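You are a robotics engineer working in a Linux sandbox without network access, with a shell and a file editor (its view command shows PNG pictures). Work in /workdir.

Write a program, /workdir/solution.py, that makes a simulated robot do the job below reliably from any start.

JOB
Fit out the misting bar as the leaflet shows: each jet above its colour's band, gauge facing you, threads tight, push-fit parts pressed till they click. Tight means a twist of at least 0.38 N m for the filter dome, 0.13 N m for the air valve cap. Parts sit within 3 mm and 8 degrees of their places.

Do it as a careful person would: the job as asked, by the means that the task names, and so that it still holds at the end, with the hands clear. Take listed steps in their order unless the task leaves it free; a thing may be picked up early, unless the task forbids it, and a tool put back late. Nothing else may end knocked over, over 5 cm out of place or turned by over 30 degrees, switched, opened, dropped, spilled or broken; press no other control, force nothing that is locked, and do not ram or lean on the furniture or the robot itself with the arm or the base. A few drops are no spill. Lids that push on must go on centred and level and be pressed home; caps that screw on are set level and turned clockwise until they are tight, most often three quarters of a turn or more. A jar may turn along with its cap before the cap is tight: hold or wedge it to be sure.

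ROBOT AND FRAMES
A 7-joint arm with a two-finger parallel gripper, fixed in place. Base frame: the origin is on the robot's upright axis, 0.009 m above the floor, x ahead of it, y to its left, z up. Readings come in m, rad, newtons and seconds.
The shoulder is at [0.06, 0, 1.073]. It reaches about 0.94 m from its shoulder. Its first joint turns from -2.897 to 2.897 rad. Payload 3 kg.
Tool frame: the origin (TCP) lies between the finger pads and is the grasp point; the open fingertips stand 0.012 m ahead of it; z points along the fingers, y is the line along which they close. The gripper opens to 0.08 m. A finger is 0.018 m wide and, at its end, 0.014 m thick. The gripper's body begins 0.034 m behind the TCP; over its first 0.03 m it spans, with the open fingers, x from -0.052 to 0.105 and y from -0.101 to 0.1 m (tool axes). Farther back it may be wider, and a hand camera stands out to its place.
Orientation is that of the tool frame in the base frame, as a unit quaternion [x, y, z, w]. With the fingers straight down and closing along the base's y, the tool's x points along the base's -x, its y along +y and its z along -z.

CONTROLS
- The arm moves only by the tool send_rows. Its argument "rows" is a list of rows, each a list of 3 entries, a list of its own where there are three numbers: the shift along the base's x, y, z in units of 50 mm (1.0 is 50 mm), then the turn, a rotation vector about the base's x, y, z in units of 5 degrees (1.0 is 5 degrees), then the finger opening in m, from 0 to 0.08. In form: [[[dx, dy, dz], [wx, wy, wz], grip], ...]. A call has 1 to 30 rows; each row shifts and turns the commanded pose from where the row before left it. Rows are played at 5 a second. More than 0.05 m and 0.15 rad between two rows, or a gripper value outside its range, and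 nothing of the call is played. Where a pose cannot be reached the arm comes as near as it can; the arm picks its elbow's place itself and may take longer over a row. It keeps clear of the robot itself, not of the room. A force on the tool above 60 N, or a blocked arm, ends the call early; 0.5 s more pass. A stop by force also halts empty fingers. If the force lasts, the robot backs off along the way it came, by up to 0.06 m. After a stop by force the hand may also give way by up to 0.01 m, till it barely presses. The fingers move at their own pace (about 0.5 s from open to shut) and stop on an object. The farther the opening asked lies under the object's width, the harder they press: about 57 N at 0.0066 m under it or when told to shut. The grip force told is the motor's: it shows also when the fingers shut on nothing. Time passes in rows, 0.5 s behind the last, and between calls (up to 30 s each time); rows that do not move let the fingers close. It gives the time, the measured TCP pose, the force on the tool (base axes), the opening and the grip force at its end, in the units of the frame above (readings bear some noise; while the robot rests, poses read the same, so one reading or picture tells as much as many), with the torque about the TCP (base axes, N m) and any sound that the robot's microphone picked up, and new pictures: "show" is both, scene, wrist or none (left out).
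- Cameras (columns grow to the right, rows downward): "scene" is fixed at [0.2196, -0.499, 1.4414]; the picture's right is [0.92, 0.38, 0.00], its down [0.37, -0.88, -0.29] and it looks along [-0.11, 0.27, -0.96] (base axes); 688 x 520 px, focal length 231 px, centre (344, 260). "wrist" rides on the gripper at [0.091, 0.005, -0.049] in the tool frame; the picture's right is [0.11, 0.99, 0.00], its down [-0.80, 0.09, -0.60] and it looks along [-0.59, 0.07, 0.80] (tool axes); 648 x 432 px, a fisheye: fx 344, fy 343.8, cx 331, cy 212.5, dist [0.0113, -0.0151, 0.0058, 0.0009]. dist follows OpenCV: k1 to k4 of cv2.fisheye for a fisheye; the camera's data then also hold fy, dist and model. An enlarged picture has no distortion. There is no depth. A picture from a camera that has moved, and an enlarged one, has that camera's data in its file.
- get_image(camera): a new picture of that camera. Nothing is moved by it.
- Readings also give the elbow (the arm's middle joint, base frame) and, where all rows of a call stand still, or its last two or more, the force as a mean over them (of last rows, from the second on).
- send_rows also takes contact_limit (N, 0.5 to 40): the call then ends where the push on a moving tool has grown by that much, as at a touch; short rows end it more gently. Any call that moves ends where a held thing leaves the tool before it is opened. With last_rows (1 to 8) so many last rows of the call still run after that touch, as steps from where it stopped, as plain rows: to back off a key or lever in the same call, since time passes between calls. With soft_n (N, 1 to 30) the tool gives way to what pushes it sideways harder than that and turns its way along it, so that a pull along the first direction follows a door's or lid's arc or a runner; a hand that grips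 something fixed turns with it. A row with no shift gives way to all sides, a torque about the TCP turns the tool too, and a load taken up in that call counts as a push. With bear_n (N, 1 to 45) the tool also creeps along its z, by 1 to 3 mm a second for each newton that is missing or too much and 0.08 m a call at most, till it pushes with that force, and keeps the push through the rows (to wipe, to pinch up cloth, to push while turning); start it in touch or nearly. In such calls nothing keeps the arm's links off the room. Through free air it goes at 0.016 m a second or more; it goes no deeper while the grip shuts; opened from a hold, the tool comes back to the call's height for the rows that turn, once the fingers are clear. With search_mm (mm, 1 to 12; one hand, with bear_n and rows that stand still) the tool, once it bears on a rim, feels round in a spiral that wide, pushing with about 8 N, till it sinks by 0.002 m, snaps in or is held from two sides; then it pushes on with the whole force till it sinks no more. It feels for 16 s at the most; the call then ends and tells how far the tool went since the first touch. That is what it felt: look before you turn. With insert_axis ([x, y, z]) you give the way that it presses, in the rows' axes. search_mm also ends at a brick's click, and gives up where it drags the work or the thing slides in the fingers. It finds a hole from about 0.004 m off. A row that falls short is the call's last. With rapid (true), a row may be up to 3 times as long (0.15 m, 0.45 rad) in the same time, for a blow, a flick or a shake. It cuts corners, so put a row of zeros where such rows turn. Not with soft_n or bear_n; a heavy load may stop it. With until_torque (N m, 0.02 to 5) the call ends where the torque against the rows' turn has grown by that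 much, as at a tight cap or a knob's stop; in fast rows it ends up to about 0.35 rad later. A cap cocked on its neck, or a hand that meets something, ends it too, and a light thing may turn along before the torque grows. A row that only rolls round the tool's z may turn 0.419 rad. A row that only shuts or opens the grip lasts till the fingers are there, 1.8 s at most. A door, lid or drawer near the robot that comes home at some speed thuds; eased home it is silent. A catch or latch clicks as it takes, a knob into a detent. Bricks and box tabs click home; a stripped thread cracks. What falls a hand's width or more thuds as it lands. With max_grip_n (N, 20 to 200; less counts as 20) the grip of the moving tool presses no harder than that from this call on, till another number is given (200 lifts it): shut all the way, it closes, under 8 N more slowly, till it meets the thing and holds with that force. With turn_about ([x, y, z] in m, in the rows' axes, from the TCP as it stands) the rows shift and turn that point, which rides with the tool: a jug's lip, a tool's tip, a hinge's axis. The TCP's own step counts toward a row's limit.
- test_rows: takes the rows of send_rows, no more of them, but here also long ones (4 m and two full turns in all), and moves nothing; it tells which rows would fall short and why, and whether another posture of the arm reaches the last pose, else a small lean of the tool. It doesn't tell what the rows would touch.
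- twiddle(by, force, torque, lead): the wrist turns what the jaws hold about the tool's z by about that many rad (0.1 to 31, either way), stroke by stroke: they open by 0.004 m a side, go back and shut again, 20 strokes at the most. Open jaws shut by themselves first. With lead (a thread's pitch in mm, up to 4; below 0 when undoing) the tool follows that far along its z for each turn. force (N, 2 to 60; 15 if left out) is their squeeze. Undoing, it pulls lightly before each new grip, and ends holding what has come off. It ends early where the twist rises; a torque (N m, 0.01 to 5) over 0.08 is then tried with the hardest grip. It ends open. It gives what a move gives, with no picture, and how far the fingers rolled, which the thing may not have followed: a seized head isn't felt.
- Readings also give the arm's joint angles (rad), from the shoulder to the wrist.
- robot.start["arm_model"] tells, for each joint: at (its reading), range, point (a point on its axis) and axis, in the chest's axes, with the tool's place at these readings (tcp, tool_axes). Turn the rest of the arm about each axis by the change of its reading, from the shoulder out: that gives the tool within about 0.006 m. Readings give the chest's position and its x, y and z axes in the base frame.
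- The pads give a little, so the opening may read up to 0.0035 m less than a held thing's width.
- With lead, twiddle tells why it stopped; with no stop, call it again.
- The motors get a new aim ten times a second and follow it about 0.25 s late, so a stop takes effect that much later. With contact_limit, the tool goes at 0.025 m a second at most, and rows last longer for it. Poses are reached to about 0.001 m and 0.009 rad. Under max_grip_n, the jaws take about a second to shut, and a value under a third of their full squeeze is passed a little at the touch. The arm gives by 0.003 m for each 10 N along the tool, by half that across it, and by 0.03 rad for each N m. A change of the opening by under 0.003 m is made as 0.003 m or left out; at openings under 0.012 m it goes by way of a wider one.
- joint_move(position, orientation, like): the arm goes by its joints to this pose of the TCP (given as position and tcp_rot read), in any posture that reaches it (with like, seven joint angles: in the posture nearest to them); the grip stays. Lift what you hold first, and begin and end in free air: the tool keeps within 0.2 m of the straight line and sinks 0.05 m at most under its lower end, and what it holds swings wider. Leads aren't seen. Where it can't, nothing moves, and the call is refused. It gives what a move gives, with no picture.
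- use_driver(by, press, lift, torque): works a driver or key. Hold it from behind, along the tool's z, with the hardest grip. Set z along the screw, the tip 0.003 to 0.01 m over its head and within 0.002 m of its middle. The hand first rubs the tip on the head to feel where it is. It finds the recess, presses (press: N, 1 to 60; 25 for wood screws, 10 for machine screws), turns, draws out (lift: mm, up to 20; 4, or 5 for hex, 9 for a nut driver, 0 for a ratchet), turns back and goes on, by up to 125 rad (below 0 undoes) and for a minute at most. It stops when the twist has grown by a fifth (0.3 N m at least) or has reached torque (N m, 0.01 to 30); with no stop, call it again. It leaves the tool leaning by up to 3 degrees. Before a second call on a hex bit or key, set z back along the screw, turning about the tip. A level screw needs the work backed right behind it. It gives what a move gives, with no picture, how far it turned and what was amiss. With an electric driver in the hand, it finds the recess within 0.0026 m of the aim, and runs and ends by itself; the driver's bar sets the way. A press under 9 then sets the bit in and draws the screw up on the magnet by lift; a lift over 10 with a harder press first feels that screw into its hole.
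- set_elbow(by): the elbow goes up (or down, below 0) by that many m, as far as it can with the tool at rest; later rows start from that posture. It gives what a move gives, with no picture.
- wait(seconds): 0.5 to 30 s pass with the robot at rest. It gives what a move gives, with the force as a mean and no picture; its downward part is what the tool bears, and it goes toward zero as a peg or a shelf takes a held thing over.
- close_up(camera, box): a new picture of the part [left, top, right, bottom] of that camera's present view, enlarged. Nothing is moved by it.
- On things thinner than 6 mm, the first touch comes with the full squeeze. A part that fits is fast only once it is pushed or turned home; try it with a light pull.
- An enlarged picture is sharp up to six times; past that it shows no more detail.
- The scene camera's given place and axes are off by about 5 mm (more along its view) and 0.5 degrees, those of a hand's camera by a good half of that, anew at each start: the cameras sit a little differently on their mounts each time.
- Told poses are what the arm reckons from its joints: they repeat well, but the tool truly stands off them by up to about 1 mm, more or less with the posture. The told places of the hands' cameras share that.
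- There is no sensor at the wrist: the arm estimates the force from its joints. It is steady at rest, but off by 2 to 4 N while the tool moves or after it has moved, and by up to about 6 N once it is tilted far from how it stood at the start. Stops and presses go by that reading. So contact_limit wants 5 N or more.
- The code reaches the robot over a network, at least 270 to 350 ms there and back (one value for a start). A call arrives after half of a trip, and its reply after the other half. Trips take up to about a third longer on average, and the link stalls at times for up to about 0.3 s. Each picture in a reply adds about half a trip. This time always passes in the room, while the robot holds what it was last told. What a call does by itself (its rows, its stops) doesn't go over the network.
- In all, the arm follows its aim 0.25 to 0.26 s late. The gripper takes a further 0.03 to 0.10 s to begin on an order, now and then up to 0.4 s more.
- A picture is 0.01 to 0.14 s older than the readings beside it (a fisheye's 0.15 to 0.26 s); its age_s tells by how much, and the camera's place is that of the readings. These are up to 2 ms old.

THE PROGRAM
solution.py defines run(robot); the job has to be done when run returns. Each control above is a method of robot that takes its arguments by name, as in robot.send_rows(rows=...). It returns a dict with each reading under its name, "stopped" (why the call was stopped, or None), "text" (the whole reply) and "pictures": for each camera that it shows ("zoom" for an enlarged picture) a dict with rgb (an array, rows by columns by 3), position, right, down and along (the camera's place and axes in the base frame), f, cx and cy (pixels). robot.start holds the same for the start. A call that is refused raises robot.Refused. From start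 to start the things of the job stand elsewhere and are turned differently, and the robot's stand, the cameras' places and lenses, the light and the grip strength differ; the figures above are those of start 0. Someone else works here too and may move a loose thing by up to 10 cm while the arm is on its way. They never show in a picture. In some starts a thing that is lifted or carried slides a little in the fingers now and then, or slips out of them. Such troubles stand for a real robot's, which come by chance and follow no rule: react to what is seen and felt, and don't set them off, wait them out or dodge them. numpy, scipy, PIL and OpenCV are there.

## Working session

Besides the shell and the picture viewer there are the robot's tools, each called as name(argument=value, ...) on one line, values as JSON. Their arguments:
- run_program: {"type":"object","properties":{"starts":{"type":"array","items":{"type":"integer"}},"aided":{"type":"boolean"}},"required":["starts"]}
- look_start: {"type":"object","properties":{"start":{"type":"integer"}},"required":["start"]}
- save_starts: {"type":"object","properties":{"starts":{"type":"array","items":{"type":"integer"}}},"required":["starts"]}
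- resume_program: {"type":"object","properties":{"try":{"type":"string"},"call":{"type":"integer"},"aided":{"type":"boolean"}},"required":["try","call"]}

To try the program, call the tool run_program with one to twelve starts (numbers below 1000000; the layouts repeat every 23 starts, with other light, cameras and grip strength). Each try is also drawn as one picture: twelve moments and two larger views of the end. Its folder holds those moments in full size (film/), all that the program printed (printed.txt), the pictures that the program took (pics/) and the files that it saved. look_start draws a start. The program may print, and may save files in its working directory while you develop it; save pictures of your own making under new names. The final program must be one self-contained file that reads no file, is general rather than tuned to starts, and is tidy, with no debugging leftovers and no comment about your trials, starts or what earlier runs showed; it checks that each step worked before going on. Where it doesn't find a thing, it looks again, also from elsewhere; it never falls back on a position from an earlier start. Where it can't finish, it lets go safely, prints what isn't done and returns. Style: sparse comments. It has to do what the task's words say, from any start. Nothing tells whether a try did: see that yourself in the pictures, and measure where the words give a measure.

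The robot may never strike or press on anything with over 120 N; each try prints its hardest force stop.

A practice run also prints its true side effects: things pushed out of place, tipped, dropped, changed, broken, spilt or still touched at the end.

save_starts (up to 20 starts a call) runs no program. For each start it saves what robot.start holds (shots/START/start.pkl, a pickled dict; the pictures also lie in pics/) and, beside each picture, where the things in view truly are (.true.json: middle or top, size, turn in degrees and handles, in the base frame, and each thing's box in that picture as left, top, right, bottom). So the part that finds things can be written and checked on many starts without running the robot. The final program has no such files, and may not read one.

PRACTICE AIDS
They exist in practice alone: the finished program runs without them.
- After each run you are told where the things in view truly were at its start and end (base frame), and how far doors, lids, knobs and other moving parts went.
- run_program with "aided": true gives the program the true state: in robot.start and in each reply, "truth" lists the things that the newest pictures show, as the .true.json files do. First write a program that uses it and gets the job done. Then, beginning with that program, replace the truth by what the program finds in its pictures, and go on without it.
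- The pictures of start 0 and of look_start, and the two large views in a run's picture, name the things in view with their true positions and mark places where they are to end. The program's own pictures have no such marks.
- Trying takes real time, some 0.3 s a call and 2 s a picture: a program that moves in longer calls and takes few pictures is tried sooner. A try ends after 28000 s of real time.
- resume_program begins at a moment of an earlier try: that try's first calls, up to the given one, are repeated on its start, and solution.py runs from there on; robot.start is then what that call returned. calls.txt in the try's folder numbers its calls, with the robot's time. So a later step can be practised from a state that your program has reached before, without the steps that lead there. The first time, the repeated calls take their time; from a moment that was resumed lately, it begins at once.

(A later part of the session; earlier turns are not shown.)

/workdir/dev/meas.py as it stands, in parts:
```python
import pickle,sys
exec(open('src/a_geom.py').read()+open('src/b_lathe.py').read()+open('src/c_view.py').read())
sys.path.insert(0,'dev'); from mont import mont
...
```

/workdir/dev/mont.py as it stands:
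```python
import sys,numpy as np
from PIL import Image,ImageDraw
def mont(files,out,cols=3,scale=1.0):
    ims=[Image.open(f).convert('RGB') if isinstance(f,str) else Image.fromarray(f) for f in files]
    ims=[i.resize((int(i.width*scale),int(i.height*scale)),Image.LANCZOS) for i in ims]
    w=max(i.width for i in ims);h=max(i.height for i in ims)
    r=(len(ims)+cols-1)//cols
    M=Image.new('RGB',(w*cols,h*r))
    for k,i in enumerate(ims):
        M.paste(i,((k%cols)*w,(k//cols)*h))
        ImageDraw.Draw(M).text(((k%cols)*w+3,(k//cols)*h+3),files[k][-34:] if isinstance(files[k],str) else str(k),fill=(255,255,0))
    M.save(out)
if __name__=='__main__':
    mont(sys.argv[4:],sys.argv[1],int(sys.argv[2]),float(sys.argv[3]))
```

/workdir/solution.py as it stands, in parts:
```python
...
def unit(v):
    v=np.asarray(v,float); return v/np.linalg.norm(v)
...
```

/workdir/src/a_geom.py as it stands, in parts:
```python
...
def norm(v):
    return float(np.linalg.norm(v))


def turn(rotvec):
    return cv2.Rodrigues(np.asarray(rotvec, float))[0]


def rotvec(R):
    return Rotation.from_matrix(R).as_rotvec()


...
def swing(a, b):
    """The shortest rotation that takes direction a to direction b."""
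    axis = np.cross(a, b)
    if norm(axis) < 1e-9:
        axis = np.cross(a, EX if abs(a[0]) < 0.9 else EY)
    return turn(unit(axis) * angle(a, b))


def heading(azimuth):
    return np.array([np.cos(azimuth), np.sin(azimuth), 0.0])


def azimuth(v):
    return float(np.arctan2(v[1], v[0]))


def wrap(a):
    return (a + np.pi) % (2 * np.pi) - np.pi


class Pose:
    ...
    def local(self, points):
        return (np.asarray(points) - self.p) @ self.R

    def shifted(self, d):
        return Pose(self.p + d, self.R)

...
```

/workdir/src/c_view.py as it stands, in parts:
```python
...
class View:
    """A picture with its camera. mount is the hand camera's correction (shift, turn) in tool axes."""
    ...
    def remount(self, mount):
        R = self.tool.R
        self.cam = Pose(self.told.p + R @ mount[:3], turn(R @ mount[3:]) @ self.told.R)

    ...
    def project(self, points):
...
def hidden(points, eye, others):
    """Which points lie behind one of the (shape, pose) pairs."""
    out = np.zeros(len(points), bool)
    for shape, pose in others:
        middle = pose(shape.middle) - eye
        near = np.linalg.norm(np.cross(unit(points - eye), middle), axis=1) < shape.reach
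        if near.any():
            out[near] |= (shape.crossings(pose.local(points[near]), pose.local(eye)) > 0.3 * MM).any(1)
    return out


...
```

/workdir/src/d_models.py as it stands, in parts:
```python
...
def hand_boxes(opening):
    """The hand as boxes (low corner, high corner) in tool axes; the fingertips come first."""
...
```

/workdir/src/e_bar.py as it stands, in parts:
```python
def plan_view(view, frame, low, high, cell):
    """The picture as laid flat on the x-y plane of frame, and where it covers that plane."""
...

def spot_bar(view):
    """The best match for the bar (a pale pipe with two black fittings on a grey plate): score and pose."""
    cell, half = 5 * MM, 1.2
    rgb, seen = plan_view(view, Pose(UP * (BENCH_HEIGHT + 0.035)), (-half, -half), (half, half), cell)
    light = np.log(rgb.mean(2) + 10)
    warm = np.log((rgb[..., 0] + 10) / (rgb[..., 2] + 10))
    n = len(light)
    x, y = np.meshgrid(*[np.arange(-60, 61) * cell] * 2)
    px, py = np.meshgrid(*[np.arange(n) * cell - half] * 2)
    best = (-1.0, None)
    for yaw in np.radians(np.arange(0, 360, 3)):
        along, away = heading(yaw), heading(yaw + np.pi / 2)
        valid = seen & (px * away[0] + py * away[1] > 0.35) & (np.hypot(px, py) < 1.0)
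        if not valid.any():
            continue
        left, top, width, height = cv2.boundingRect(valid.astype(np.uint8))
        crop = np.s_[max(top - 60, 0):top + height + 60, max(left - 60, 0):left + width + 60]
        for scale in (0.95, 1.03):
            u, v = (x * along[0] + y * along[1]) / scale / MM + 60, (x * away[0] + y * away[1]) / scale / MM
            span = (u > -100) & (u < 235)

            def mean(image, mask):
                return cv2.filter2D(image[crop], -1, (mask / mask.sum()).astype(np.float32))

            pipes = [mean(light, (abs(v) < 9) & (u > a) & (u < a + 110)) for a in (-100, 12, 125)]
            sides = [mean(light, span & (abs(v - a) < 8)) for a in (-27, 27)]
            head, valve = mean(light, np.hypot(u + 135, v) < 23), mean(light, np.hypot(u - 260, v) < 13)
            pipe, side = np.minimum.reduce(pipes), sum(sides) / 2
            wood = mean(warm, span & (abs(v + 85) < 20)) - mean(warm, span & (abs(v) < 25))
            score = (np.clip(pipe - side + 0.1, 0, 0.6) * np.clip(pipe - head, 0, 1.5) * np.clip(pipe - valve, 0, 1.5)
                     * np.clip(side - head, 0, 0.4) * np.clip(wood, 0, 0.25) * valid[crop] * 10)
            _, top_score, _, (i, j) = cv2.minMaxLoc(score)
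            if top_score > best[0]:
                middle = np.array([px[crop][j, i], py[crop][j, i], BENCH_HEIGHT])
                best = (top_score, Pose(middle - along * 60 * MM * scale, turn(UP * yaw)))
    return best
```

```bash
cd /workdir; python3 - <<'E'
s=open('src/e_bar.py').read()
s=s[:s.index('def spot_bar')]+'''def spot_bar(view):
    """The best match for the bar (a pale pipe with two black fittings on a grey plate): score and pose."""
    cell, low, high = 4 * MM, np.array([-0.9, 0.25]), (0.9, 1.0)
    best = (0.0, None)
    for yaw in np.radians(np.arange(0, 360, 2.5)):
        frame = Pose(UP * (BENCH_HEIGHT + 0.03), turn(UP * yaw))
        if not plan_view(view, frame, (-0.4, 0.45), (0.4, 0.9), 0.05)[1].any():
            continue
        rgb, seen = plan_view(view, frame, low, high, cell)
        light = np.log(rgb.mean(2) + 10)
        warm = np.log((rgb[..., 0] + 10) / (rgb[..., 2] + 10))
        for scale in (0.94, 1.0, 1.06):
            def mean(image, x, y, length, width):
                dx, dy, w, h = np.round(np.array([x - 60, y, length / 2, width / 2]) * scale * MM / cell).astype(int)
                return np.roll(cv2.blur(image, (2 * w + 1, 2 * h + 1)), (-dy, -dx), (0, 1))

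            pipe = np.minimum.reduce([mean(light, x, 0, 105, 14) for x in (-45, 67, 180)])
            side = (mean(light, 67, -28, 330, 10) + mean(light, 67, 28, 330, 10)) / 2
            head, valve = mean(light, -135, 0, 36, 36), mean(light, 260, 0, 18, 24)
            wood = mean(warm, 67, -85, 330, 40) - mean(warm, 67, 0, 330, 50)
            score = (np.clip(pipe - side + 0.1, 0, 0.6) * np.clip(pipe - head, 0, 1.5) * np.clip(pipe - valve, 0, 1.5)
                     * np.clip(side - head, 0, 0.4) * np.clip(wood, 0, 0.25) * 10
                     * mean(seen.astype(np.float32), 60, 0, 420, 60) ** 4)
            _, top, _, spot = cv2.minMaxLoc(score)
            if top > best[0]:
                x, y = low + np.array(spot) * cell
                best = (top, Pose(frame([x - 60 * MM * scale, y, -0.03]), frame.R))
    return best


'''
open('src/e_bar.py','w').write(s)
s=open('src/c_view.py').read()
s=s.replace('''    out = np.zeros(len(points), bool)
    for low, high in hand_boxes(view.opening)[:SEEN_BOXES]:
        a, b = (low - 0.7 * MM - eye) / (ends - eye + 1e-12), (high + 0.7 * MM - eye) / (ends - eye + 1e-12)
        out |= np.maximum(np.minimum(a, b).max(1), 0) < np.minimum(np.maximum(a, b).min(1), 1)
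''','''    out = np.zeros(len(points), bool)
    near = unit(ends - eye)[:, 0] < -0.6
    rays = ends[near] - eye + 1e-12
    for low, high in hand_boxes(view.opening)[:SEEN_BOXES]:
        a, b = (low - 0.7 * MM - eye) / rays, (high + 0.7 * MM - eye) / rays
        out[near] |= np.maximum(np.minimum(a, b).max(1), 0) < np.minimum(np.maximum(a, b).min(1), 1)
''')
open('src/c_view.py','w').write(s)
E
cat > src/f_arm.py <<'E'
# ---------------------------------------------------------------- the arm

FINGERS_DOWN = np.diag([-1.0, 1.0, -1.0])


class Setback(Exception):
    """A step did not work out; it may be tried again."""


def hand_down(yaw, pitch=0.0):
    """Fingers down with the camera looking along yaw; a positive pitch swings the fingers that way too."""
    return turn(UP * yaw) @ turn(-EY * pitch) @ FINGERS_DOWN


class Arm:
    def __init__(self, robot):
        self.robot = robot
        start, model = robot.start, robot.start["arm_model"]
        chest = Pose(start["chest position"], np.array(start["chest axes"]).T)
        self.rest = np.array(model["at"])
        self.limits = np.array(model["range"])
        self.pivots, self.axes = chest(model["point"]), unit(np.array(model["axis"]) @ chest.R.T)
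        self.rest_tool = Pose(start["position"], Rotation.from_quat(start["tcp_rot"]).as_matrix())
        self.shoulder = self.pivots[0]
        self.note(start)
        self.aim, self.opening = self.tool, min(self.width, 0.08)
        self.mount = np.zeros(6)
        self.lens = start["pictures"]["wrist"]
        self.eye = self.tool.inv() * View(self.lens).told

    def note(self, reply):
        self.reply = reply
        self.tool = Pose(reply["position"], Rotation.from_quat(reply["tcp_rot"]).as_matrix())
        self.joints = np.array(reply["joint angles"])
        self.force, self.torque = np.array(reply["ft_force"]), np.array(reply["torque"])
        self.width = reply["gripper_width"]
        return reply

    def bearing(self, point):
        return azimuth(point - self.shoulder)

    def split(self, pose):
        """A tool pose's roll from the arm's own direction, and its tilt as a rotation vector in the arm's axes."""
        R = turn(-UP * self.bearing(pose.p)) @ pose.R
        tilt = swing(-UP, R[:, 2])
        middle = -self.limits[6].mean()
        return wrap(azimuth(-(tilt.T @ R)[:, 0]) - middle) + middle, rotvec(tilt)

    def between(self, a, b):
        """Poses from a to b, turning the way round that the wrist allows."""
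        (roll_a, tilt_a), (roll_b, tilt_b) = self.split(a), self.split(b)
        sweep = abs(roll_b - roll_a) + norm(tilt_b - tilt_a) + abs(wrap(self.bearing(b.p) - self.bearing(a.p)))
        count = int(max(norm(b.p - a.p) / 0.03, sweep / 0.14)) + 1
        poses = []
        for u in np.arange(1, count + 1) / count:
            p = a.p + u * (b.p - a.p)
            poses.append(Pose(p, turn(UP * self.bearing(p)) @ turn(tilt_a + u * (tilt_b - tilt_a))
                              @ hand_down(roll_a + u * (roll_b - roll_a))))
        return poses

    def forward(self, q):
        link, pivots, axes = Pose(), [], []
        for pivot, axis, change in zip(self.pivots, self.axes, q - self.rest):
            pivots.append(link(pivot))
            axes.append(link.R @ axis)
            R = turn(axis * change)
            link = link * Pose(pivot - R @ pivot, R)
        return link * self.rest_tool, np.array(pivots), np.array(axes)

    def solve(self, pose):
        """Joint angles for a tool pose with the elbow up and some room to every limit, or None."""
        q = np.array([self.bearing(pose.p), 0.6, 0, 1.7, 0, 0.85, -self.split(pose)[0]])
        low, high = self.limits[:, 0] + 0.1, self.limits[:, 1] - 0.1
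        low[3] = 0.55
        weight = np.array([1, 1, 0.35, 1, 0.7, 1, 1])
        for _ in range(30):
            q = np.clip(q, low, high)
            tool, pivots, axes = self.forward(q)
            error = np.concatenate([pose.p - tool.p, 0.3 * rotvec(pose.R @ tool.R.T)])
            if norm(error) < 0.5 * MM:
                return q
            J = np.vstack([np.cross(axes, tool.p - pivots).T, 0.3 * axes.T])
            free = weight
            for _ in range(2):
                step = free ** 2 * (J.T @ np.linalg.solve(J * free ** 2 @ J.T + 1e-5 * np.eye(6), error))
                free = np.where((q + step < low) & (q <= low) | (q + step > high) & (q >= high), 0, free)
            q = q + step * min(1, 0.5 / np.abs(step).max())
        return None

    def rows(self, poses, stride, spin=0.14):
        rows, last = [], self.aim
        for pose in poses:
            shift, swivel = pose.p - last.p, rotvec(pose.R @ last.R.T)
            count = int(max(norm(shift) / stride, norm(swivel) / spin) * 0.999) + 1
            rows += [[(shift / count / 0.05).tolist(), (np.degrees(swivel) / count / 5).tolist(), self.opening]] * count
            last = pose
        return rows

    def move(self, *poses, stride=0.035, spin=0.14, settle=1, **options):
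        """Goes through the poses; returns why it was stopped on the way, or None."""
        rows = self.rows(poses + poses[-1:] * settle, stride, spin)
        for i in range(0, len(rows), 30):
            stopped = self.note(self.robot.send_rows(rows=rows[i:i + 30], **options))["stopped"]
            if stopped or "bear_n" in options:
                self.aim = self.tool
                return stopped
        self.aim = poses[-1]
        return None

    def go(self, *poses, stride=0.035):
        """Moves through free air."""
        far = norm(poses[-1].p - self.tool.p) > 8 * MM
        stopped = self.move(*poses, stride=stride, settle=2)
        miss, twist = self.tool.p - self.aim.p, rotvec(self.tool.R @ self.aim.R.T)
        if far:
            share = 1.0 if norm(miss) > MM else 0.4
            self.aim = Pose(self.aim.p + share * miss, turn(twist * (1.0 if norm(twist) > 0.012 else 0.4)) @ self.aim.R)
        if stopped or norm(miss) > 0.015 or norm(twist) > 0.1:
            raise Setback(f"the arm did not get through ({stopped or 'out of reach'})")

    def grip(self, opening, force=200):
        self.opening = float(np.clip(opening, 0, 0.08))
        self.move(self.aim, max_grip_n=force)
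        return self.width

    def camera(self, tool=None):
        """The hand camera as it would stand with the tool at that pose."""
        view = View(self.lens, tool or self.tool, opening=self.width)
        view.told = view.tool * self.eye
        view.remount(self.mount)
        return view

    def aimed_at(self, point, R, distance, ahead=0.0):
        """The tool pose that has the point in the middle of the picture, or that angle further from the fingers."""
        eye = self.camera(Pose(R=R)).cam
        return Pose(point - eye.p - distance * turn(R[:, 1] * ahead) @ eye.axis, R)

    def picture(self):
        return View(self.robot.get_image(camera="wrist")["pictures"]["wrist"], self.tool, self.mount, self.width)

    def close_up(self, point, radius):
        view = self.camera()
        half = np.clip(np.arctan(radius / norm(point - view.cam.p)) * view.f[0], 50, view.size[1] / 2)
        middle = np.clip(view.project(point), half, view.size - half)
        box = [int(round(x)) for x in (*(middle - half), *(middle + half))]
        return View(self.robot.close_up(camera="wrist", box=box)["pictures"]["zoom"], self.tool, self.mount, self.width)


E
cat > dev/e5.py <<'E'
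import pickle
np.set_printoptions(precision=4,suppress=True,linewidth=200)
def dump(v):
    d=dict(v.__dict__); d['cache']={}
    for k in('told','cam','tool'): d[k]=None if d[k] is None else (d[k].p,d[k].R)
    return d
def run(robot):
    A=Arm(robot); D=[]
    def goto(p): A.go(*A.between(A.aim,p))
    def keep(n,v): D.append((n,dump(v))); return v
    b0=A.bearing(A.tool.p); best=(0,None)
    for db in (0,-.7,.7,-1.4,1.4):
        b=b0+db
        goto(Pose(A.shoulder*[1,1,0]+heading(b)*0.55+UP*(BENCH_HEIGHT+.38),hand_down(b,-0.15)))
        c=spot_bar(keep('over',A.picture()))
        if c[0]>best[0]: best=c
        if best[0]>.3: break
    bar=best[1]; yaw=azimuth(bar.R[:,1])
    goto(A.aimed_at(bar([.06,0,.03]),hand_down(yaw,-.1),.36,.15))
    sc,bar2=spot_bar(keep('top',A.picture())); print('bar',db,round(best[0],2),round(sc,2),bar.local(bar2.p)); bar=bar2; yaw=azimuth(bar.R[:,1])
    keep('mid',A.close_up(bar([.06,0,.05]),.24))
    for x in(-.03,.16): keep('mid',A.close_up(bar([x,0,.05]),.14))
    A.grip(0); keep('fingers',A.close_up(A.tool([0,0,.003]),.018)); A.grip(.08)
    for x,dy,pitch,d in((.03,0,-.15,.2),(.1,1.3,0,.19),(.1,-1.3,0,.19),(.16,0,.5,.2)):
        P=bar([x,0,.056]); po=A.aimed_at(P,hand_down(yaw+dy,pitch),d,.0 if pitch<.3 else .35)
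        po.p[2]=max(po.p[2],BENCH_HEIGHT+.15)
        if A.solve(po) is None: print('no cal',x,dy); continue
        goto(po); keep('cal',A.close_up(P,.06))
    for y,xs in((-.19,(.42,.18,-.06,-.3)),(.03,(-.3,-.06,.18,.42))):
        for x in xs:
            P=bar([x,y,0])
            for pitch in np.arange(-.5,.5,.1):
                po=A.aimed_at(P,hand_down(A.bearing(P),pitch),.42,.1)
                if A.solve(po) is not None: break
            else: print('no survey',x,y); continue
            if A.tool.p[2]<po.p[2]-.1: A.go(A.aim.shifted(UP*.1))
            goto(po); keep('survey',A.close_up(P,.2)); print(round(pitch,1),end=' ')
    print(A.joints)
    pickle.dump((D,(bar.p,bar.R),robot.start),open('survey.pkl','wb'))
E
cat src/*.py dev/e5.py > solution.py
```

```text
(no output)
```

run_program(starts=[0])

```text
start 0: the program ran to its end; ended at 63 s after 35 calls; force stops 0; side effects: none; picture: runs/008_start0/film.png
truly, at the start (base frame, m): seal ring middle [0.713, -0.156, 0.759], turned -145.0 degrees; valve float middle [0.642, -0.097, 0.75], turned -32.0 degrees; mesh cartridge middle [0.363, -0.66, 0.762], turned 76.0 degrees; filter dome middle [0.546, -0.337, 0.757], turned 113.0 degrees; air valve cap middle [0.309, -0.766, 0.744], turned -134.0 degrees; small pressure gauge middle [0.602, -0.261, 0.765], turned -2.0 degrees; mist riser middle [0.484, -0.48, 0.778], turned 50.0 degrees; mist riser middle [0.43, -0.512, 0.778], turned -162.0 degrees; mist riser middle [0.375, -0.545, 0.778], turned 144.0 degrees; mist riser middle [0.321, -0.577, 0.778], turned 145.0 degrees; blue jet middle [0.205, -0.612, 0.74], turned -54.0 degrees; orange jet middle [0.39, -0.334, 0.74], turned 43.0 degrees; green jet middle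 [0.554, -0.686, 0.74], turned -119.0 degrees; red jet middle [0.594, -0.59, 0.739], turned -100.0 degrees; mist spreader middle [0.496, -0.232, 0.74], turned 120.0 degrees; mist spreader middle [0.553, -0.137, 0.74], turned 151.0 degrees
truly, at the end (base frame, m): mesh cartridge middle [0.363, -0.66, 0.762], turned 76.0 degrees; filter dome middle [0.546, -0.337, 0.757], turned 113.0 degrees; air valve cap middle [0.309, -0.766, 0.744], turned -134.0 degrees; small pressure gauge middle [0.602, -0.261, 0.765], turned -2.0 degrees; mist riser middle [0.484, -0.48, 0.778], turned 50.0 degrees; mist riser middle [0.43, -0.512, 0.778], turned -162.0 degrees; mist riser middle [0.375, -0.545, 0.778], turned 144.0 degrees; mist riser middle [0.321, -0.577, 0.778], turned 145.0 degrees; blue jet middle [0.205, -0.612, 0.74], turned -54.0 degrees; orange jet middle [0.39, -0.334, 0.74], turned 43.0 degrees; green jet middle [0.554, -0.686, 0.74], turned -119.0 degrees; red jet middle [0.594, -0.59, 0.739], turned -100.0 degrees; mist spreader middle [0.496, -0.232, 0.74], turned 120.0 degrees; mist spreader middle [0.506, -0.294, 0.74], turned -141.0 degrees; misting parts block middle [0.385, -0.499, 0.739], turned -149.0 degrees
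bar 0 0.75 0.63 [-0.004 -0.     0.   ]
-0.4 -0.5 -0.5 -0.4 -0.1 -0.2 -0.2 -0.1 [-0.857  0.853 -0.686  0.941  0.478  1.581 -0.229]
```

```bash
cd /workdir; cat >> dev/lib.py <<'E'
def undump(d):
    v=View.__new__(View); v.__dict__.update(d); v.cache={}
    for k in('told','cam','tool'): setattr(v,k,None if d[k] is None else Pose(*d[k]))
    return v
def survey(s):
    f=sorted(glob.glob(f'/workdir/runs/*_start{s}/survey.pkl'))[-1]
    D,b,st=pickle.load(open(f,'rb')); V={}
    for n,d in D: V.setdefault(n,[]).append(undump(d))
    return V,Pose(*b),st
E
cd dev; python3 -c "
from lib import *
V,b,st=survey(0); mont([v.rgb for vs in V.values() for v in vs],'/tmp/m.png',6,.42); print([v.rgb.shape for v in V['cal']],V['fingers'][0].f)"
```

```text
[(648, 648, 3), (648, 648, 3), (648, 648, 3), (648, 648, 3)] [1490.7 1490.7]
```

View /tmp/m.png

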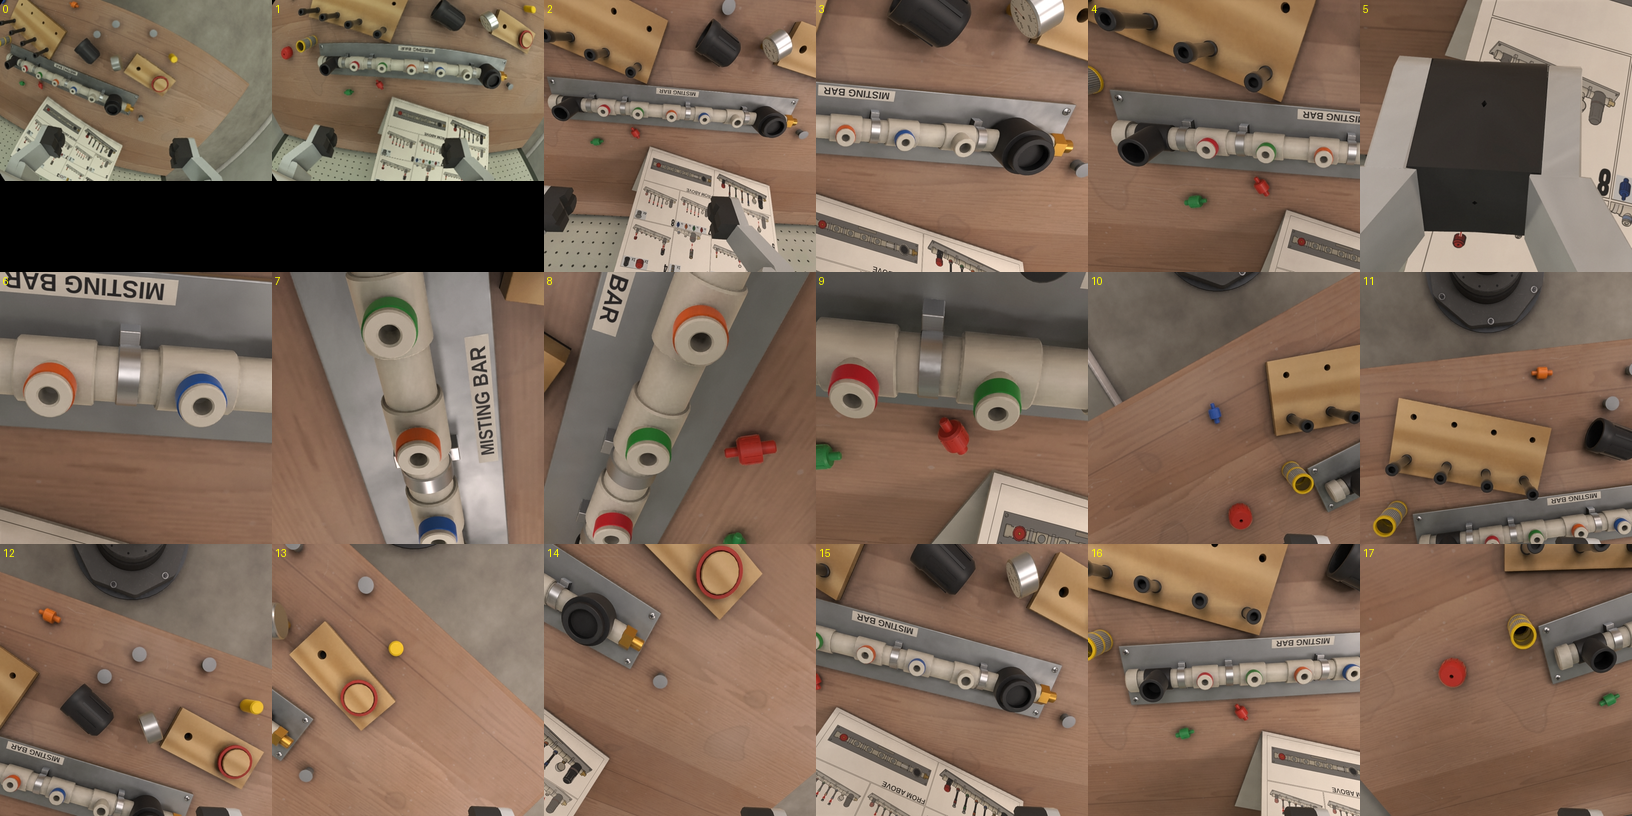

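```bash
cd /workdir; sed -i 's/(-.19,(.42/(-.17,(.42/' dev/e5.py; sed -i "s/; print(round(pitch,1),end=' ')//; /print(A.joints)/d" dev/e5.py; cat src/*.py dev/e5.py > solution.py
```

```text
(no output)
```

run_program(starts=[1,2,3,4,5,6,7,8,9,10,11])

```text
start 1: the program ran to its end; ended at 71 s after 37 calls; force stops 0; side effects: none; picture: runs/009_start1/film.png
truly, at the start (base frame, m): seal ring middle [0.265, 0.566, 0.762], turned -55.0 degrees; valve float middle [0.676, -0.024, 0.754], turned -133.0 degrees; mesh cartridge middle [0.337, 0.347, 0.765], turned 17.0 degrees; filter dome middle [0.316, 0.749, 0.761], turned 34.0 degrees; air valve cap middle [0.186, 0.586, 0.748], turned -34.0 degrees; small pressure gauge middle [0.677, 0.148, 0.747], turned 104.0 degrees; mist riser middle [0.505, 0.283, 0.779], turned -109.0 degrees; mist riser middle [0.537, 0.235, 0.779], turned -86.0 degrees; mist riser middle [0.568, 0.187, 0.779], turned 159.0 degrees; mist riser middle [0.6, 0.139, 0.779], turned 16.0 degrees; blue jet middle [0.482, 0.407, 0.745], turned -155.0 degrees; orange jet middle [0.765, 0.276, 0.745], turned -88.0 degrees; green jet middle [0.501, 0.098, 0.745], turned 180.0 degrees; red jet middle [0.546, -0.02, 0.745], turned 63.0 degrees; mist spreader middle [0.414, 0.491, 0.745], turned -144.0 degrees; mist spreader middle [0.464, 0.117, 0.745], turned -6.0 degrees
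truly, at the end (base frame, m): seal ring middle [0.265, 0.566, 0.762], turned -55.0 degrees; valve float middle [0.676, -0.024, 0.754], turned -133.0 degrees; mesh cartridge middle [0.337, 0.347, 0.765], turned 17.0 degrees; filter dome middle [0.316, 0.749, 0.761], turned 34.0 degrees; air valve cap middle [0.186, 0.586, 0.748], turned -34.0 degrees; small pressure gauge middle [0.677, 0.148, 0.747], turned 104.0 degrees; mist riser middle [0.505, 0.283, 0.779], turned -109.0 degrees; mist riser middle [0.537, 0.235, 0.779], turned -86.0 degrees; mist riser middle [0.568, 0.187, 0.779], turned 159.0 degrees; mist riser middle [0.6, 0.139, 0.779], turned 16.0 degrees; blue jet middle [0.482, 0.407, 0.745], turned -155.0 degrees; orange jet middle [0.765, 0.276, 0.745], turned -88.0 degrees; green jet middle [0.501, 0.098, 0.745], turned 180.0 degrees; red jet middle [0.546, -0.02, 0.745], turned 63.0 degrees; mist spreader middle [0.414, 0.491, 0.745], turned -144.0 degrees; mist spreader middle [0.666, 0.398, 0.745], turned -84.0 degrees
bar -0.7 0.6 0.61 [0.    0.004 0.   ]

start 2: the program ran to its end; ended at 63 s after 35 calls; force stops 0; side effects: none; picture: runs/009_start2/film.png
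truly, at the start (base frame, m): seal ring middle [0.176, 0.351, 0.77], turned 7.0 degrees; valve float middle [0.409, 0.31, 0.761], turned -28.0 degrees; mesh cartridge middle [-0.037, 0.38, 0.773], turned 113.0 degrees; filter dome middle [0.096, 0.553, 0.769], turned 103.0 degrees; air valve cap middle [0.365, 0.339, 0.756], turned -6.0 degrees; small pressure gauge middle [0.148, 0.434, 0.754], turned -131.0 degrees; mist riser middle [0.516, 0.442, 0.788], turned -5.0 degrees; mist riser middle [0.575, 0.454, 0.788], turned 46.0 degrees; mist riser middle [0.633, 0.467, 0.788], turned 125.0 degrees; mist riser middle [0.692, 0.479, 0.788], turned -86.0 degrees; blue jet middle [0.788, 0.382, 0.752], turned -32.0 degrees; orange jet middle [0.571, 0.504, 0.752], turned -143.0 degrees; green jet middle [0.496, 0.316, 0.752], turned 124.0 degrees; red jet middle [0.45, 0.524, 0.752], turned 33.0 degrees; mist spreader middle [0.31, 0.506, 0.753], turned -92.0 degrees; mist spreader middle [0.308, 0.392, 0.753], turned 62.0 degrees
truly, at the end (base frame, m): seal ring middle [0.176, 0.351, 0.77], turned 7.0 degrees; valve float middle [0.409, 0.31, 0.761], turned -28.0 degrees; mesh cartridge middle [-0.037, 0.38, 0.773], turned 113.0 degrees; filter dome middle [0.096, 0.553, 0.769], turned 103.0 degrees; air valve cap middle [0.365, 0.339, 0.756], turned -6.0 degrees; small pressure gauge middle [0.148, 0.434, 0.754], turned -131.0 degrees; mist riser middle [0.516, 0.442, 0.788], turned -5.0 degrees; mist riser middle [0.575, 0.454, 0.788], turned 46.0 degrees; mist riser middle [0.633, 0.467, 0.788], turned 125.0 degrees; mist riser middle [0.692, 0.479, 0.788], turned -86.0 degrees; blue jet middle [0.788, 0.382, 0.752], turned -32.0 degrees; orange jet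 middle [0.571, 0.504, 0.752], turned -143.0 degrees; green jet middle [0.496, 0.316, 0.752], turned 124.0 degrees; red jet middle [0.45, 0.524, 0.752], turned 33.0 degrees; mist spreader middle [0.31, 0.506, 0.753], turned -92.0 degrees; mist spreader middle [0.308, 0.392, 0.753], turned 62.0 degrees
bar 0 0.85 0.91 [-0.004 -0.     0.   ]

start 3: the program ran to its end; ended at 64 s after 35 calls; force stops 0; side effects: none; picture: runs/009_start3/film.png
truly, at the start (base frame, m): seal ring middle [0.166, 0.582, 0.774], turned -35.0 degrees; valve float middle [0.824, 0.191, 0.765], turned 90.0 degrees; mesh cartridge middle [0.426, 0.494, 0.777], turned 105.0 degrees; filter dome middle [0.064, 0.715, 0.772], turned -63.0 degrees; air valve cap middle [0.311, 0.552, 0.76], turned -58.0 degrees; small pressure gauge middle [0.309, 0.452, 0.758], turned -59.0 degrees; mist riser middle [0.49, 0.378, 0.791], turned -175.0 degrees; mist riser middle [0.544, 0.352, 0.791], turned -165.0 degrees; mist riser middle [0.597, 0.327, 0.791], turned -59.0 degrees; mist riser middle [0.651, 0.301, 0.791], turned -27.0 degrees; blue jet middle [0.771, 0.436, 0.756], turned 178.0 degrees; orange jet middle [0.635, 0.166, 0.756], turned -147.0 degrees; green jet middle [0.425, 0.272, 0.756], turned -25.0 degrees; red jet middle [0.775, 0.338, 0.756], turned 69.0 degrees; mist spreader middle [0.33, 0.363, 0.756], turned -57.0 degrees; mist spreader middle [0.457, 0.427, 0.756], turned -145.0 degrees
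truly, at the end (base frame, m): valve float middle [0.824, 0.191, 0.765], turned 90.0 degrees; mesh cartridge middle [0.426, 0.494, 0.777], turned 105.0 degrees; air valve cap middle [0.311, 0.552, 0.76], turned -58.0 degrees; small pressure gauge middle [0.309, 0.452, 0.758], turned -59.0 degrees; mist riser middle [0.49, 0.378, 0.791], turned -175.0 degrees; mist riser middle [0.544, 0.352, 0.791], turned -165.0 degrees; mist riser middle [0.597, 0.327, 0.791], turned -59.0 degrees; mist riser middle [0.651, 0.301, 0.791], turned -27.0 degrees; blue jet middle [0.771, 0.436, 0.756], turned 178.0 degrees; orange jet middle [0.635, 0.166, 0.756], turned -147.0 degrees; green jet middle [0.425, 0.272, 0.756], turned -25.0 degrees; red jet middle [0.775, 0.338, 0.756], turned 69.0 degrees; mist spreader middle [0.457, 0.427, 0.756], turned -145.0 degrees; mist spreader middle [0.375, 0.403, 0.756], turned 96.0 degrees; mist spreader middle [0.453, 0.548, 0.764], turned -6.0 degrees; misting parts block middle [0.557, 0.311, 0.755], turned -26.0 degrees
bar 0 0.7 0.47 [-0.0003 -0.0099  0.    ]

start 4: the program ran to its end; ended at 63 s after 35 calls; force stops 0; side effects: none; picture: runs/009_start4/film.png
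truly, at the start (base frame, m): seal ring middle [0.352, 0.424, 0.767], turned 98.0 degrees; valve float middle [0.916, 0.115, 0.758], turned 69.0 degrees; mesh cartridge middle [0.523, 0.174, 0.77], turned -152.0 degrees; filter dome middle [0.5, 0.26, 0.765], turned -122.0 degrees; air valve cap middle [0.721, -0.138, 0.753], turned -141.0 degrees; small pressure gauge middle [0.377, 0.638, 0.752], turned 70.0 degrees; mist riser middle [0.562, 0.12, 0.783], turned -58.0 degrees; mist riser middle [0.595, 0.075, 0.783], turned -51.0 degrees; mist riser middle [0.628, 0.029, 0.783], turned 117.0 degrees; mist riser middle [0.661, -0.016, 0.783], turned 173.0 degrees; blue jet middle [0.373, 0.273, 0.749], turned 155.0 degrees; orange jet middle [0.837, 0.043, 0.749], turned -124.0 degrees; green jet middle [0.926, -0.022, 0.749], turned 94.0 degrees; red jet middle [0.722, 0.328, 0.749], turned -97.0 degrees; mist spreader middle [0.742, 0.032, 0.75], turned 137.0 degrees; mist spreader middle [0.653, 0.118, 0.75], turned -59.0 degrees
truly, at the end (base frame, m): seal ring middle [0.352, 0.424, 0.767], turned 98.0 degrees; valve float middle [0.916, 0.115, 0.758], turned 69.0 degrees; mesh cartridge middle [0.523, 0.174, 0.77], turned -152.0 degrees; filter dome middle [0.5, 0.26, 0.765], turned -122.0 degrees; air valve cap middle [0.721, -0.138, 0.753], turned -141.0 degrees; small pressure gauge middle [0.377, 0.638, 0.752], turned 70.0 degrees; mist riser middle [0.562, 0.12, 0.783], turned -58.0 degrees; mist riser middle [0.595, 0.075, 0.783], turned -51.0 degrees; mist riser middle [0.628, 0.029, 0.783], turned 117.0 degrees; mist riser middle [0.661, -0.016, 0.783], turned 173.0 degrees; blue jet middle [0.373, 0.273, 0.749], turned 155.0 degrees; orange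 jet middle [0.837, 0.043, 0.749], turned -124.0 degrees; green jet middle [0.926, -0.022, 0.749], turned 94.0 degrees; red jet middle [0.722, 0.328, 0.749], turned -97.0 degrees; mist spreader middle [0.742, 0.032, 0.75], turned 137.0 degrees; mist spreader middle [0.653, 0.118, 0.75], turned -59.0 degrees
bar 0 0.72 0.69 [-0.0156 -0.      0.    ]

start 5: the program ran to its end; ended at 66 s after 35 calls; force stops 0; side effects: none; picture: runs/009_start5/film.png
truly, at the start (base frame, m): seal ring middle [0.236, 0.414, 0.762], turned 1.0 degrees; valve float middle [0.705, -0.029, 0.753], turned -30.0 degrees; mesh cartridge middle [0.412, 0.301, 0.766], turned 119.0 degrees; filter dome middle [0.257, 0.231, 0.76], turned -86.0 degrees; air valve cap middle [0.797, -0.128, 0.747], turned 127.0 degrees; small pressure gauge middle [0.335, 0.332, 0.769], turned -96.0 degrees; mist riser middle [0.514, 0.133, 0.781], turned 48.0 degrees; mist riser middle [0.547, 0.077, 0.781], turned 23.0 degrees; mist riser middle [0.58, 0.021, 0.781], turned 65.0 degrees; mist riser middle [0.613, -0.035, 0.781], turned 82.0 degrees; blue jet middle [0.763, -0.058, 0.742], turned -169.0 degrees; orange jet middle [0.567, -0.144, 0.742], turned -73.0 degrees; green jet middle [0.504, 0.28, 0.751], turned 65.0 degrees; red jet middle [0.441, -0.011, 0.742], turned -19.0 degrees; mist spreader middle [0.459, 0.217, 0.743], turned 28.0 degrees; mist spreader middle [0.397, 0.028, 0.743], turned 101.0 degrees
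truly, at the end (base frame, m): seal ring middle [0.236, 0.414, 0.762], turned 1.0 degrees; valve float middle [0.705, -0.029, 0.753], turned -30.0 degrees; mesh cartridge middle [0.412, 0.301, 0.766], turned 119.0 degrees; filter dome middle [0.257, 0.231, 0.76], turned -86.0 degrees; air valve cap middle [0.797, -0.128, 0.747], turned 127.0 degrees; small pressure gauge middle [0.335, 0.332, 0.769], turned -96.0 degrees; mist riser middle [0.514, 0.133, 0.781], turned 48.0 degrees; mist riser middle [0.547, 0.077, 0.781], turned 23.0 degrees; mist riser middle [0.58, 0.021, 0.781], turned 65.0 degrees; mist riser middle [0.613, -0.035, 0.781], turned 82.0 degrees; blue jet middle [0.763, -0.058, 0.742], turned -169.0 degrees; orange jet middle [0.567, -0.144, 0.742], turned -73.0 degrees; green jet middle [0.504, 0.28, 0.751], turned 65.0 degrees; red jet middle [0.441, -0.011, 0.742], turned -19.0 degrees; mist spreader middle [0.459, 0.217, 0.743], turned 28.0 degrees; mist spreader middle [0.397, 0.028, 0.743], turned 101.0 degrees
bar 0 0.49 0.59 [-0.     0.004  0.   ]

start 6: the program ran to its end; ended at 60 s after 35 calls; force stops 0; side effects: none; picture: runs/009_start6/film.png
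truly, at the start (base frame, m): seal ring middle [0.167, 0.58, 0.759], turned 95.0 degrees; valve float middle [0.084, 0.56, 0.751], turned -94.0 degrees; mesh cartridge middle [0.206, 0.659, 0.762], turned 42.0 degrees; filter dome middle [0.161, 0.709, 0.757], turned 23.0 degrees; air valve cap middle [0.705, 0.212, 0.746], turned 139.0 degrees; small pressure gauge middle [0.299, 0.461, 0.744], turned 175.0 degrees; mist riser middle [0.396, 0.363, 0.775], turned -131.0 degrees; mist riser middle [0.412, 0.31, 0.775], turned 2.0 degrees; mist riser middle [0.429, 0.256, 0.775], turned 145.0 degrees; mist riser middle [0.446, 0.203, 0.775], turned 136.0 degrees; blue jet middle [0.393, 0.53, 0.749], turned 68.0 degrees; orange jet middle [0.184, 0.436, 0.742], turned 93.0 degrees; green jet middle [0.647, 0.3, 0.742], turned -135.0 degrees; red jet middle [0.682, 0.327, 0.742], turned 127.0 degrees; mist spreader middle [0.446, 0.364, 0.743], turned 28.0 degrees; mist spreader middle [0.587, 0.166, 0.743], turned -162.0 degrees
truly, at the end (base frame, m): seal ring middle [0.167, 0.58, 0.759], turned 95.0 degrees; valve float middle [0.084, 0.56, 0.751], turned -94.0 degrees; mesh cartridge middle [0.206, 0.659, 0.762], turned 42.0 degrees; filter dome middle [0.161, 0.709, 0.757], turned 23.0 degrees; air valve cap middle [0.705, 0.212, 0.746], turned 139.0 degrees; small pressure gauge middle [0.299, 0.461, 0.744], turned 175.0 degrees; mist riser middle [0.396, 0.363, 0.775], turned -131.0 degrees; mist riser middle [0.412, 0.31, 0.775], turned 2.0 degrees; mist riser middle [0.429, 0.256, 0.775], turned 145.0 degrees; mist riser middle [0.446, 0.203, 0.775], turned 136.0 degrees; blue jet middle [0.393, 0.53, 0.749], turned 68.0 degrees; orange jet middle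 [0.184, 0.436, 0.742], turned 93.0 degrees; green jet middle [0.647, 0.3, 0.742], turned -135.0 degrees; red jet middle [0.682, 0.327, 0.742], turned 127.0 degrees; mist spreader middle [0.446, 0.364, 0.743], turned 28.0 degrees; mist spreader middle [0.587, 0.166, 0.743], turned -162.0 degrees
bar 0 0.51 0.53 [-0.004 -0.004  0.   ]

start 7: the program ran to its end; ended at 62 s after 35 calls; force stops 0; side effects: none; picture: runs/009_start7/film.png
truly, at the start (base frame, m): seal ring middle [-0.002, 0.678, 0.76], turned -56.0 degrees; valve float middle [0.233, 0.578, 0.751], turned -162.0 degrees; mesh cartridge middle [0.057, 0.758, 0.763], turned 35.0 degrees; filter dome middle [0.206, 0.485, 0.758], turned 119.0 degrees; air valve cap middle [0.514, 0.323, 0.745], turned 36.0 degrees; small pressure gauge middle [0.24, 0.661, 0.748], turned -33.0 degrees; mist riser middle [0.365, 0.556, 0.777], turned 63.0 degrees; mist riser middle [0.414, 0.523, 0.777], turned -44.0 degrees; mist riser middle [0.464, 0.489, 0.777], turned -176.0 degrees; mist riser middle [0.514, 0.456, 0.777], turned 96.0 degrees; blue jet middle [0.4, 0.368, 0.741], turned 83.0 degrees; orange jet middle [0.439, 0.383, 0.741], turned 123.0 degrees; green jet middle [0.542, 0.51, 0.749], turned -102.0 degrees; red jet middle [0.444, 0.569, 0.749], turned 115.0 degrees; mist spreader middle [0.607, 0.425, 0.742], turned 85.0 degrees; mist spreader middle [0.292, 0.405, 0.742], turned -153.0 degrees
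truly, at the end (base frame, m): seal ring middle [-0.002, 0.678, 0.76], turned -56.0 degrees; valve float middle [0.233, 0.578, 0.751], turned -162.0 degrees; mesh cartridge middle [0.057, 0.758, 0.763], turned 35.0 degrees; filter dome middle [0.206, 0.485, 0.758], turned 119.0 degrees; air valve cap middle [0.514, 0.323, 0.745], turned 36.0 degrees; small pressure gauge middle [0.24, 0.661, 0.748], turned -33.0 degrees; mist riser middle [0.365, 0.556, 0.777], turned 63.0 degrees; mist riser middle [0.414, 0.523, 0.777], turned -44.0 degrees; mist riser middle [0.464, 0.489, 0.777], turned -176.0 degrees; mist riser middle [0.514, 0.456, 0.777], turned 96.0 degrees; blue jet middle [0.4, 0.368, 0.741], turned 83.0 degrees; orange jet middle [0.439, 0.383, 0.741], turned 123.0 degrees; green jet middle [0.542, 0.51, 0.749], turned -102.0 degrees; red jet middle [0.444, 0.569, 0.749], turned 115.0 degrees; mist spreader middle [0.607, 0.425, 0.742], turned 85.0 degrees; mist spreader middle [0.292, 0.405, 0.742], turned -153.0 degrees
bar 0 0.6 0.53 [-0.004 -0.     0.   ]

start 8: the program ran to its end; ended at 62 s after 35 calls; force stops 0; side effects: none; picture: runs/009_start8/film.png
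truly, at the start (base frame, m): seal ring middle [0.16, 0.625, 0.775], turned -16.0 degrees; valve float middle [0.689, 0.355, 0.765], turned 167.0 degrees; mesh cartridge middle [0.042, 0.765, 0.778], turned -174.0 degrees; filter dome middle [0.303, 0.504, 0.773], turned 91.0 degrees; air valve cap middle [0.667, 0.16, 0.759], turned -104.0 degrees; small pressure gauge middle [0.171, 0.466, 0.758], turned 57.0 degrees; mist riser middle [0.426, 0.41, 0.793], turned -148.0 degrees; mist riser middle [0.485, 0.384, 0.793], turned -70.0 degrees; mist riser middle [0.544, 0.358, 0.793], turned -75.0 degrees; mist riser middle [0.603, 0.332, 0.793], turned -165.0 degrees; blue jet middle [0.712, 0.319, 0.755], turned 40.0 degrees; orange jet middle [0.454, 0.267, 0.755], turned 149.0 degrees; green jet middle [0.518, 0.456, 0.755], turned 9.0 degrees; red jet middle [0.734, 0.563, 0.755], turned 122.0 degrees; mist spreader middle [0.34, 0.593, 0.756], turned -5.0 degrees; mist spreader middle [0.152, 0.776, 0.756], turned 60.0 degrees
truly, at the end (base frame, m): seal ring middle [0.16, 0.625, 0.775], turned -16.0 degrees; valve float middle [0.689, 0.355, 0.765], turned 167.0 degrees; filter dome middle [0.303, 0.504, 0.773], turned 91.0 degrees; air valve cap middle [0.667, 0.16, 0.759], turned -104.0 degrees; small pressure gauge middle [0.171, 0.466, 0.758], turned 57.0 degrees; mist riser middle [0.426, 0.41, 0.793], turned -148.0 degrees; mist riser middle [0.485, 0.384, 0.793], turned -70.0 degrees; mist riser middle [0.544, 0.358, 0.793], turned -75.0 degrees; mist riser middle [0.603, 0.332, 0.793], turned -165.0 degrees; blue jet middle [0.712, 0.319, 0.755], turned 40.0 degrees; orange jet middle [0.454, 0.267, 0.755], turned 149.0 degrees; green jet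 middle [0.518, 0.456, 0.755], turned 9.0 degrees; red jet middle [0.734, 0.563, 0.755], turned 122.0 degrees; mist spreader middle [0.34, 0.593, 0.756], turned -5.0 degrees; mist spreader middle [0.152, 0.776, 0.756], turned 60.0 degrees; mist spreader middle [0.363, 0.439, 0.756], turned 78.0 degrees
bar 0 0.38 0.42 [0. 0. 0.]

start 9: the program ran to its end; ended at 61 s after 35 calls; force stops 0; side effects: none; picture: runs/009_start9/film.png
truly, at the start (base frame, m): seal ring middle [0.197, 0.564, 0.765], turned 119.0 degrees; valve float middle [0.751, 0.277, 0.756], turned 105.0 degrees; mesh cartridge middle [0.302, 0.615, 0.768], turned 166.0 degrees; filter dome middle [0.253, 0.795, 0.763], turned 77.0 degrees; air valve cap middle [0.443, 0.434, 0.75], turned -41.0 degrees; small pressure gauge middle [0.147, 0.764, 0.749], turned 1.0 degrees; mist riser middle [0.49, 0.391, 0.783], turned 136.0 degrees; mist riser middle [0.529, 0.344, 0.783], turned 84.0 degrees; mist riser middle [0.568, 0.297, 0.783], turned -20.0 degrees; mist riser middle [0.607, 0.25, 0.783], turned 122.0 degrees; blue jet middle [0.664, 0.247, 0.746], turned 13.0 degrees; orange jet middle [0.327, 0.439, 0.746], turned 51.0 degrees; green jet middle [0.71, 0.137, 0.746], turned -63.0 degrees; red jet middle [0.378, 0.269, 0.746], turned -167.0 degrees; mist spreader middle [0.397, 0.458, 0.747], turned 168.0 degrees; mist spreader middle [0.33, 0.536, 0.747], turned -178.0 degrees
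truly, at the end (base frame, m): seal ring middle [0.197, 0.564, 0.765], turned 119.0 degrees; valve float middle [0.751, 0.277, 0.756], turned 105.0 degrees; mesh cartridge middle [0.302, 0.615, 0.768], turned 166.0 degrees; filter dome middle [0.253, 0.795, 0.763], turned 77.0 degrees; air valve cap middle [0.443, 0.434, 0.75], turned -41.0 degrees; mist riser middle [0.49, 0.391, 0.783], turned 136.0 degrees; mist riser middle [0.529, 0.344, 0.783], turned 84.0 degrees; mist riser middle [0.568, 0.297, 0.783], turned -20.0 degrees; mist riser middle [0.607, 0.25, 0.783], turned 122.0 degrees; blue jet middle [0.664, 0.247, 0.746], turned 13.0 degrees; orange jet middle [0.327, 0.439, 0.746], turned 51.0 degrees; green jet middle [0.71, 0.137, 0.746], turned -63.0 degrees; red jet middle [0.378, 0.269, 0.746], turned -167.0 degrees; mist spreader middle [0.397, 0.458, 0.747], turned 168.0 degrees; mist spreader middle [0.33, 0.536, 0.747], turned -178.0 degrees; mist spreader middle [0.696, 0.192, 0.747], turned 138.0 degrees
bar 0 0.5 0.51 [0.    0.004 0.   ]

start 10: the program ran to its end; ended at 62 s after 35 calls; force stops 0; side effects: none; picture: runs/009_start10/film.png
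truly, at the start (base frame, m): seal ring middle [0.339, 0.692, 0.757], turned -79.0 degrees; valve float middle [0.556, 0.017, 0.748], turned -149.0 degrees; mesh cartridge middle [0.401, 0.367, 0.759], turned -10.0 degrees; filter dome middle [0.423, 0.761, 0.755], turned -36.0 degrees; air valve cap middle [0.712, 0.201, 0.743], turned 169.0 degrees; small pressure gauge middle [0.409, 0.549, 0.742], turned -38.0 degrees; mist riser middle [0.479, 0.32, 0.773], turned -65.0 degrees; mist riser middle [0.503, 0.27, 0.773], turned -65.0 degrees; mist riser middle [0.526, 0.219, 0.773], turned -65.0 degrees; mist riser middle [0.549, 0.169, 0.773], turned -65.0 degrees; blue jet middle [0.383, 0.168, 0.739], turned 102.0 degrees; orange jet middle [0.337, 0.522, 0.739], turned 51.0 degrees; green jet middle [0.594, 0.301, 0.747], turned 107.0 degrees; red jet middle [0.49, 0.374, 0.74], turned 27.0 degrees; mist spreader middle [0.354, 0.305, 0.74], turned 58.0 degrees; mist spreader middle [0.518, 0.512, 0.74], turned -52.0 degrees
truly, at the end (base frame, m): seal ring middle [0.339, 0.692, 0.757], turned -79.0 degrees; valve float middle [0.556, 0.017, 0.748], turned -149.0 degrees; mesh cartridge middle [0.401, 0.367, 0.759], turned -10.0 degrees; filter dome middle [0.423, 0.761, 0.755], turned -36.0 degrees; air valve cap middle [0.712, 0.201, 0.743], turned 169.0 degrees; small pressure gauge middle [0.409, 0.549, 0.742], turned -38.0 degrees; mist riser middle [0.479, 0.32, 0.773], turned -65.0 degrees; mist riser middle [0.503, 0.27, 0.773], turned -65.0 degrees; mist riser middle [0.526, 0.219, 0.773], turned -65.0 degrees; mist riser middle [0.549, 0.169, 0.773], turned -65.0 degrees; blue jet middle [0.383, 0.168, 0.739], turned 102.0 degrees; orange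 jet middle [0.337, 0.522, 0.739], turned 51.0 degrees; green jet middle [0.594, 0.301, 0.747], turned 107.0 degrees; red jet middle [0.49, 0.374, 0.74], turned 27.0 degrees; mist spreader middle [0.354, 0.305, 0.74], turned 58.0 degrees; mist spreader middle [0.518, 0.512, 0.74], turned -52.0 degrees
bar 0 0.58 0.58 [-0.0068  0.0045  0.    ]

start 11: the program ran to its end; ended at 69 s after 37 calls; force stops 0; side effects: none; picture: runs/009_start11/film.png
truly, at the start (base frame, m): seal ring middle [0.356, 0.582, 0.766], turned 120.0 degrees; valve float middle [0.606, 0.304, 0.758], turned -140.0 degrees; mesh cartridge middle [0.521, 0.612, 0.769], turned 158.0 degrees; filter dome middle [0.483, 0.443, 0.764], turned 10.0 degrees; air valve cap middle [0.542, 0.327, 0.752], turned 166.0 degrees; small pressure gauge middle [0.436, 0.323, 0.751], turned 19.0 degrees; mist riser middle [0.621, 0.249, 0.783], turned -118.0 degrees; mist riser middle [0.646, 0.197, 0.783], turned -42.0 degrees; mist riser middle [0.671, 0.145, 0.783], turned -93.0 degrees; mist riser middle [0.696, 0.093, 0.783], turned 118.0 degrees; blue jet middle [0.841, 0.016, 0.748], turned -121.0 degrees; orange jet middle [0.789, 0.133, 0.748], turned -32.0 degrees; green jet middle [0.498, 0.217, 0.748], turned 42.0 degrees; red jet middle [0.532, 0.171, 0.748], turned -81.0 degrees; mist spreader middle [0.508, 0.298, 0.749], turned -13.0 degrees; mist spreader middle [0.692, 0.302, 0.757], turned 38.0 degrees
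truly, at the end (base frame, m): seal ring middle [0.356, 0.582, 0.766], turned 120.0 degrees; valve float middle [0.606, 0.304, 0.758], turned -140.0 degrees; mesh cartridge middle [0.521, 0.612, 0.769], turned 158.0 degrees; filter dome middle [0.483, 0.443, 0.764], turned 10.0 degrees; air valve cap middle [0.542, 0.327, 0.752], turned 166.0 degrees; small pressure gauge middle [0.436, 0.323, 0.751], turned 19.0 degrees; mist riser middle [0.621, 0.249, 0.783], turned -118.0 degrees; mist riser middle [0.646, 0.197, 0.783], turned -42.0 degrees; mist riser middle [0.671, 0.145, 0.783], turned -93.0 degrees; mist riser middle [0.696, 0.093, 0.783], turned 118.0 degrees; blue jet middle [0.841, 0.016, 0.748], turned -121.0 degrees; orange jet middle [0.789, 0.133, 0.748], turned -32.0 degrees; green jet middle [0.498, 0.217, 0.748], turned 42.0 degrees; red jet middle [0.532, 0.171, 0.748], turned -81.0 degrees; mist spreader middle [0.508, 0.298, 0.749], turned -13.0 degrees; mist spreader middle [0.692, 0.302, 0.757], turned 38.0 degrees
bar -0.7 0.83 0.56 [-0.0021  0.0022  0.    ]
```

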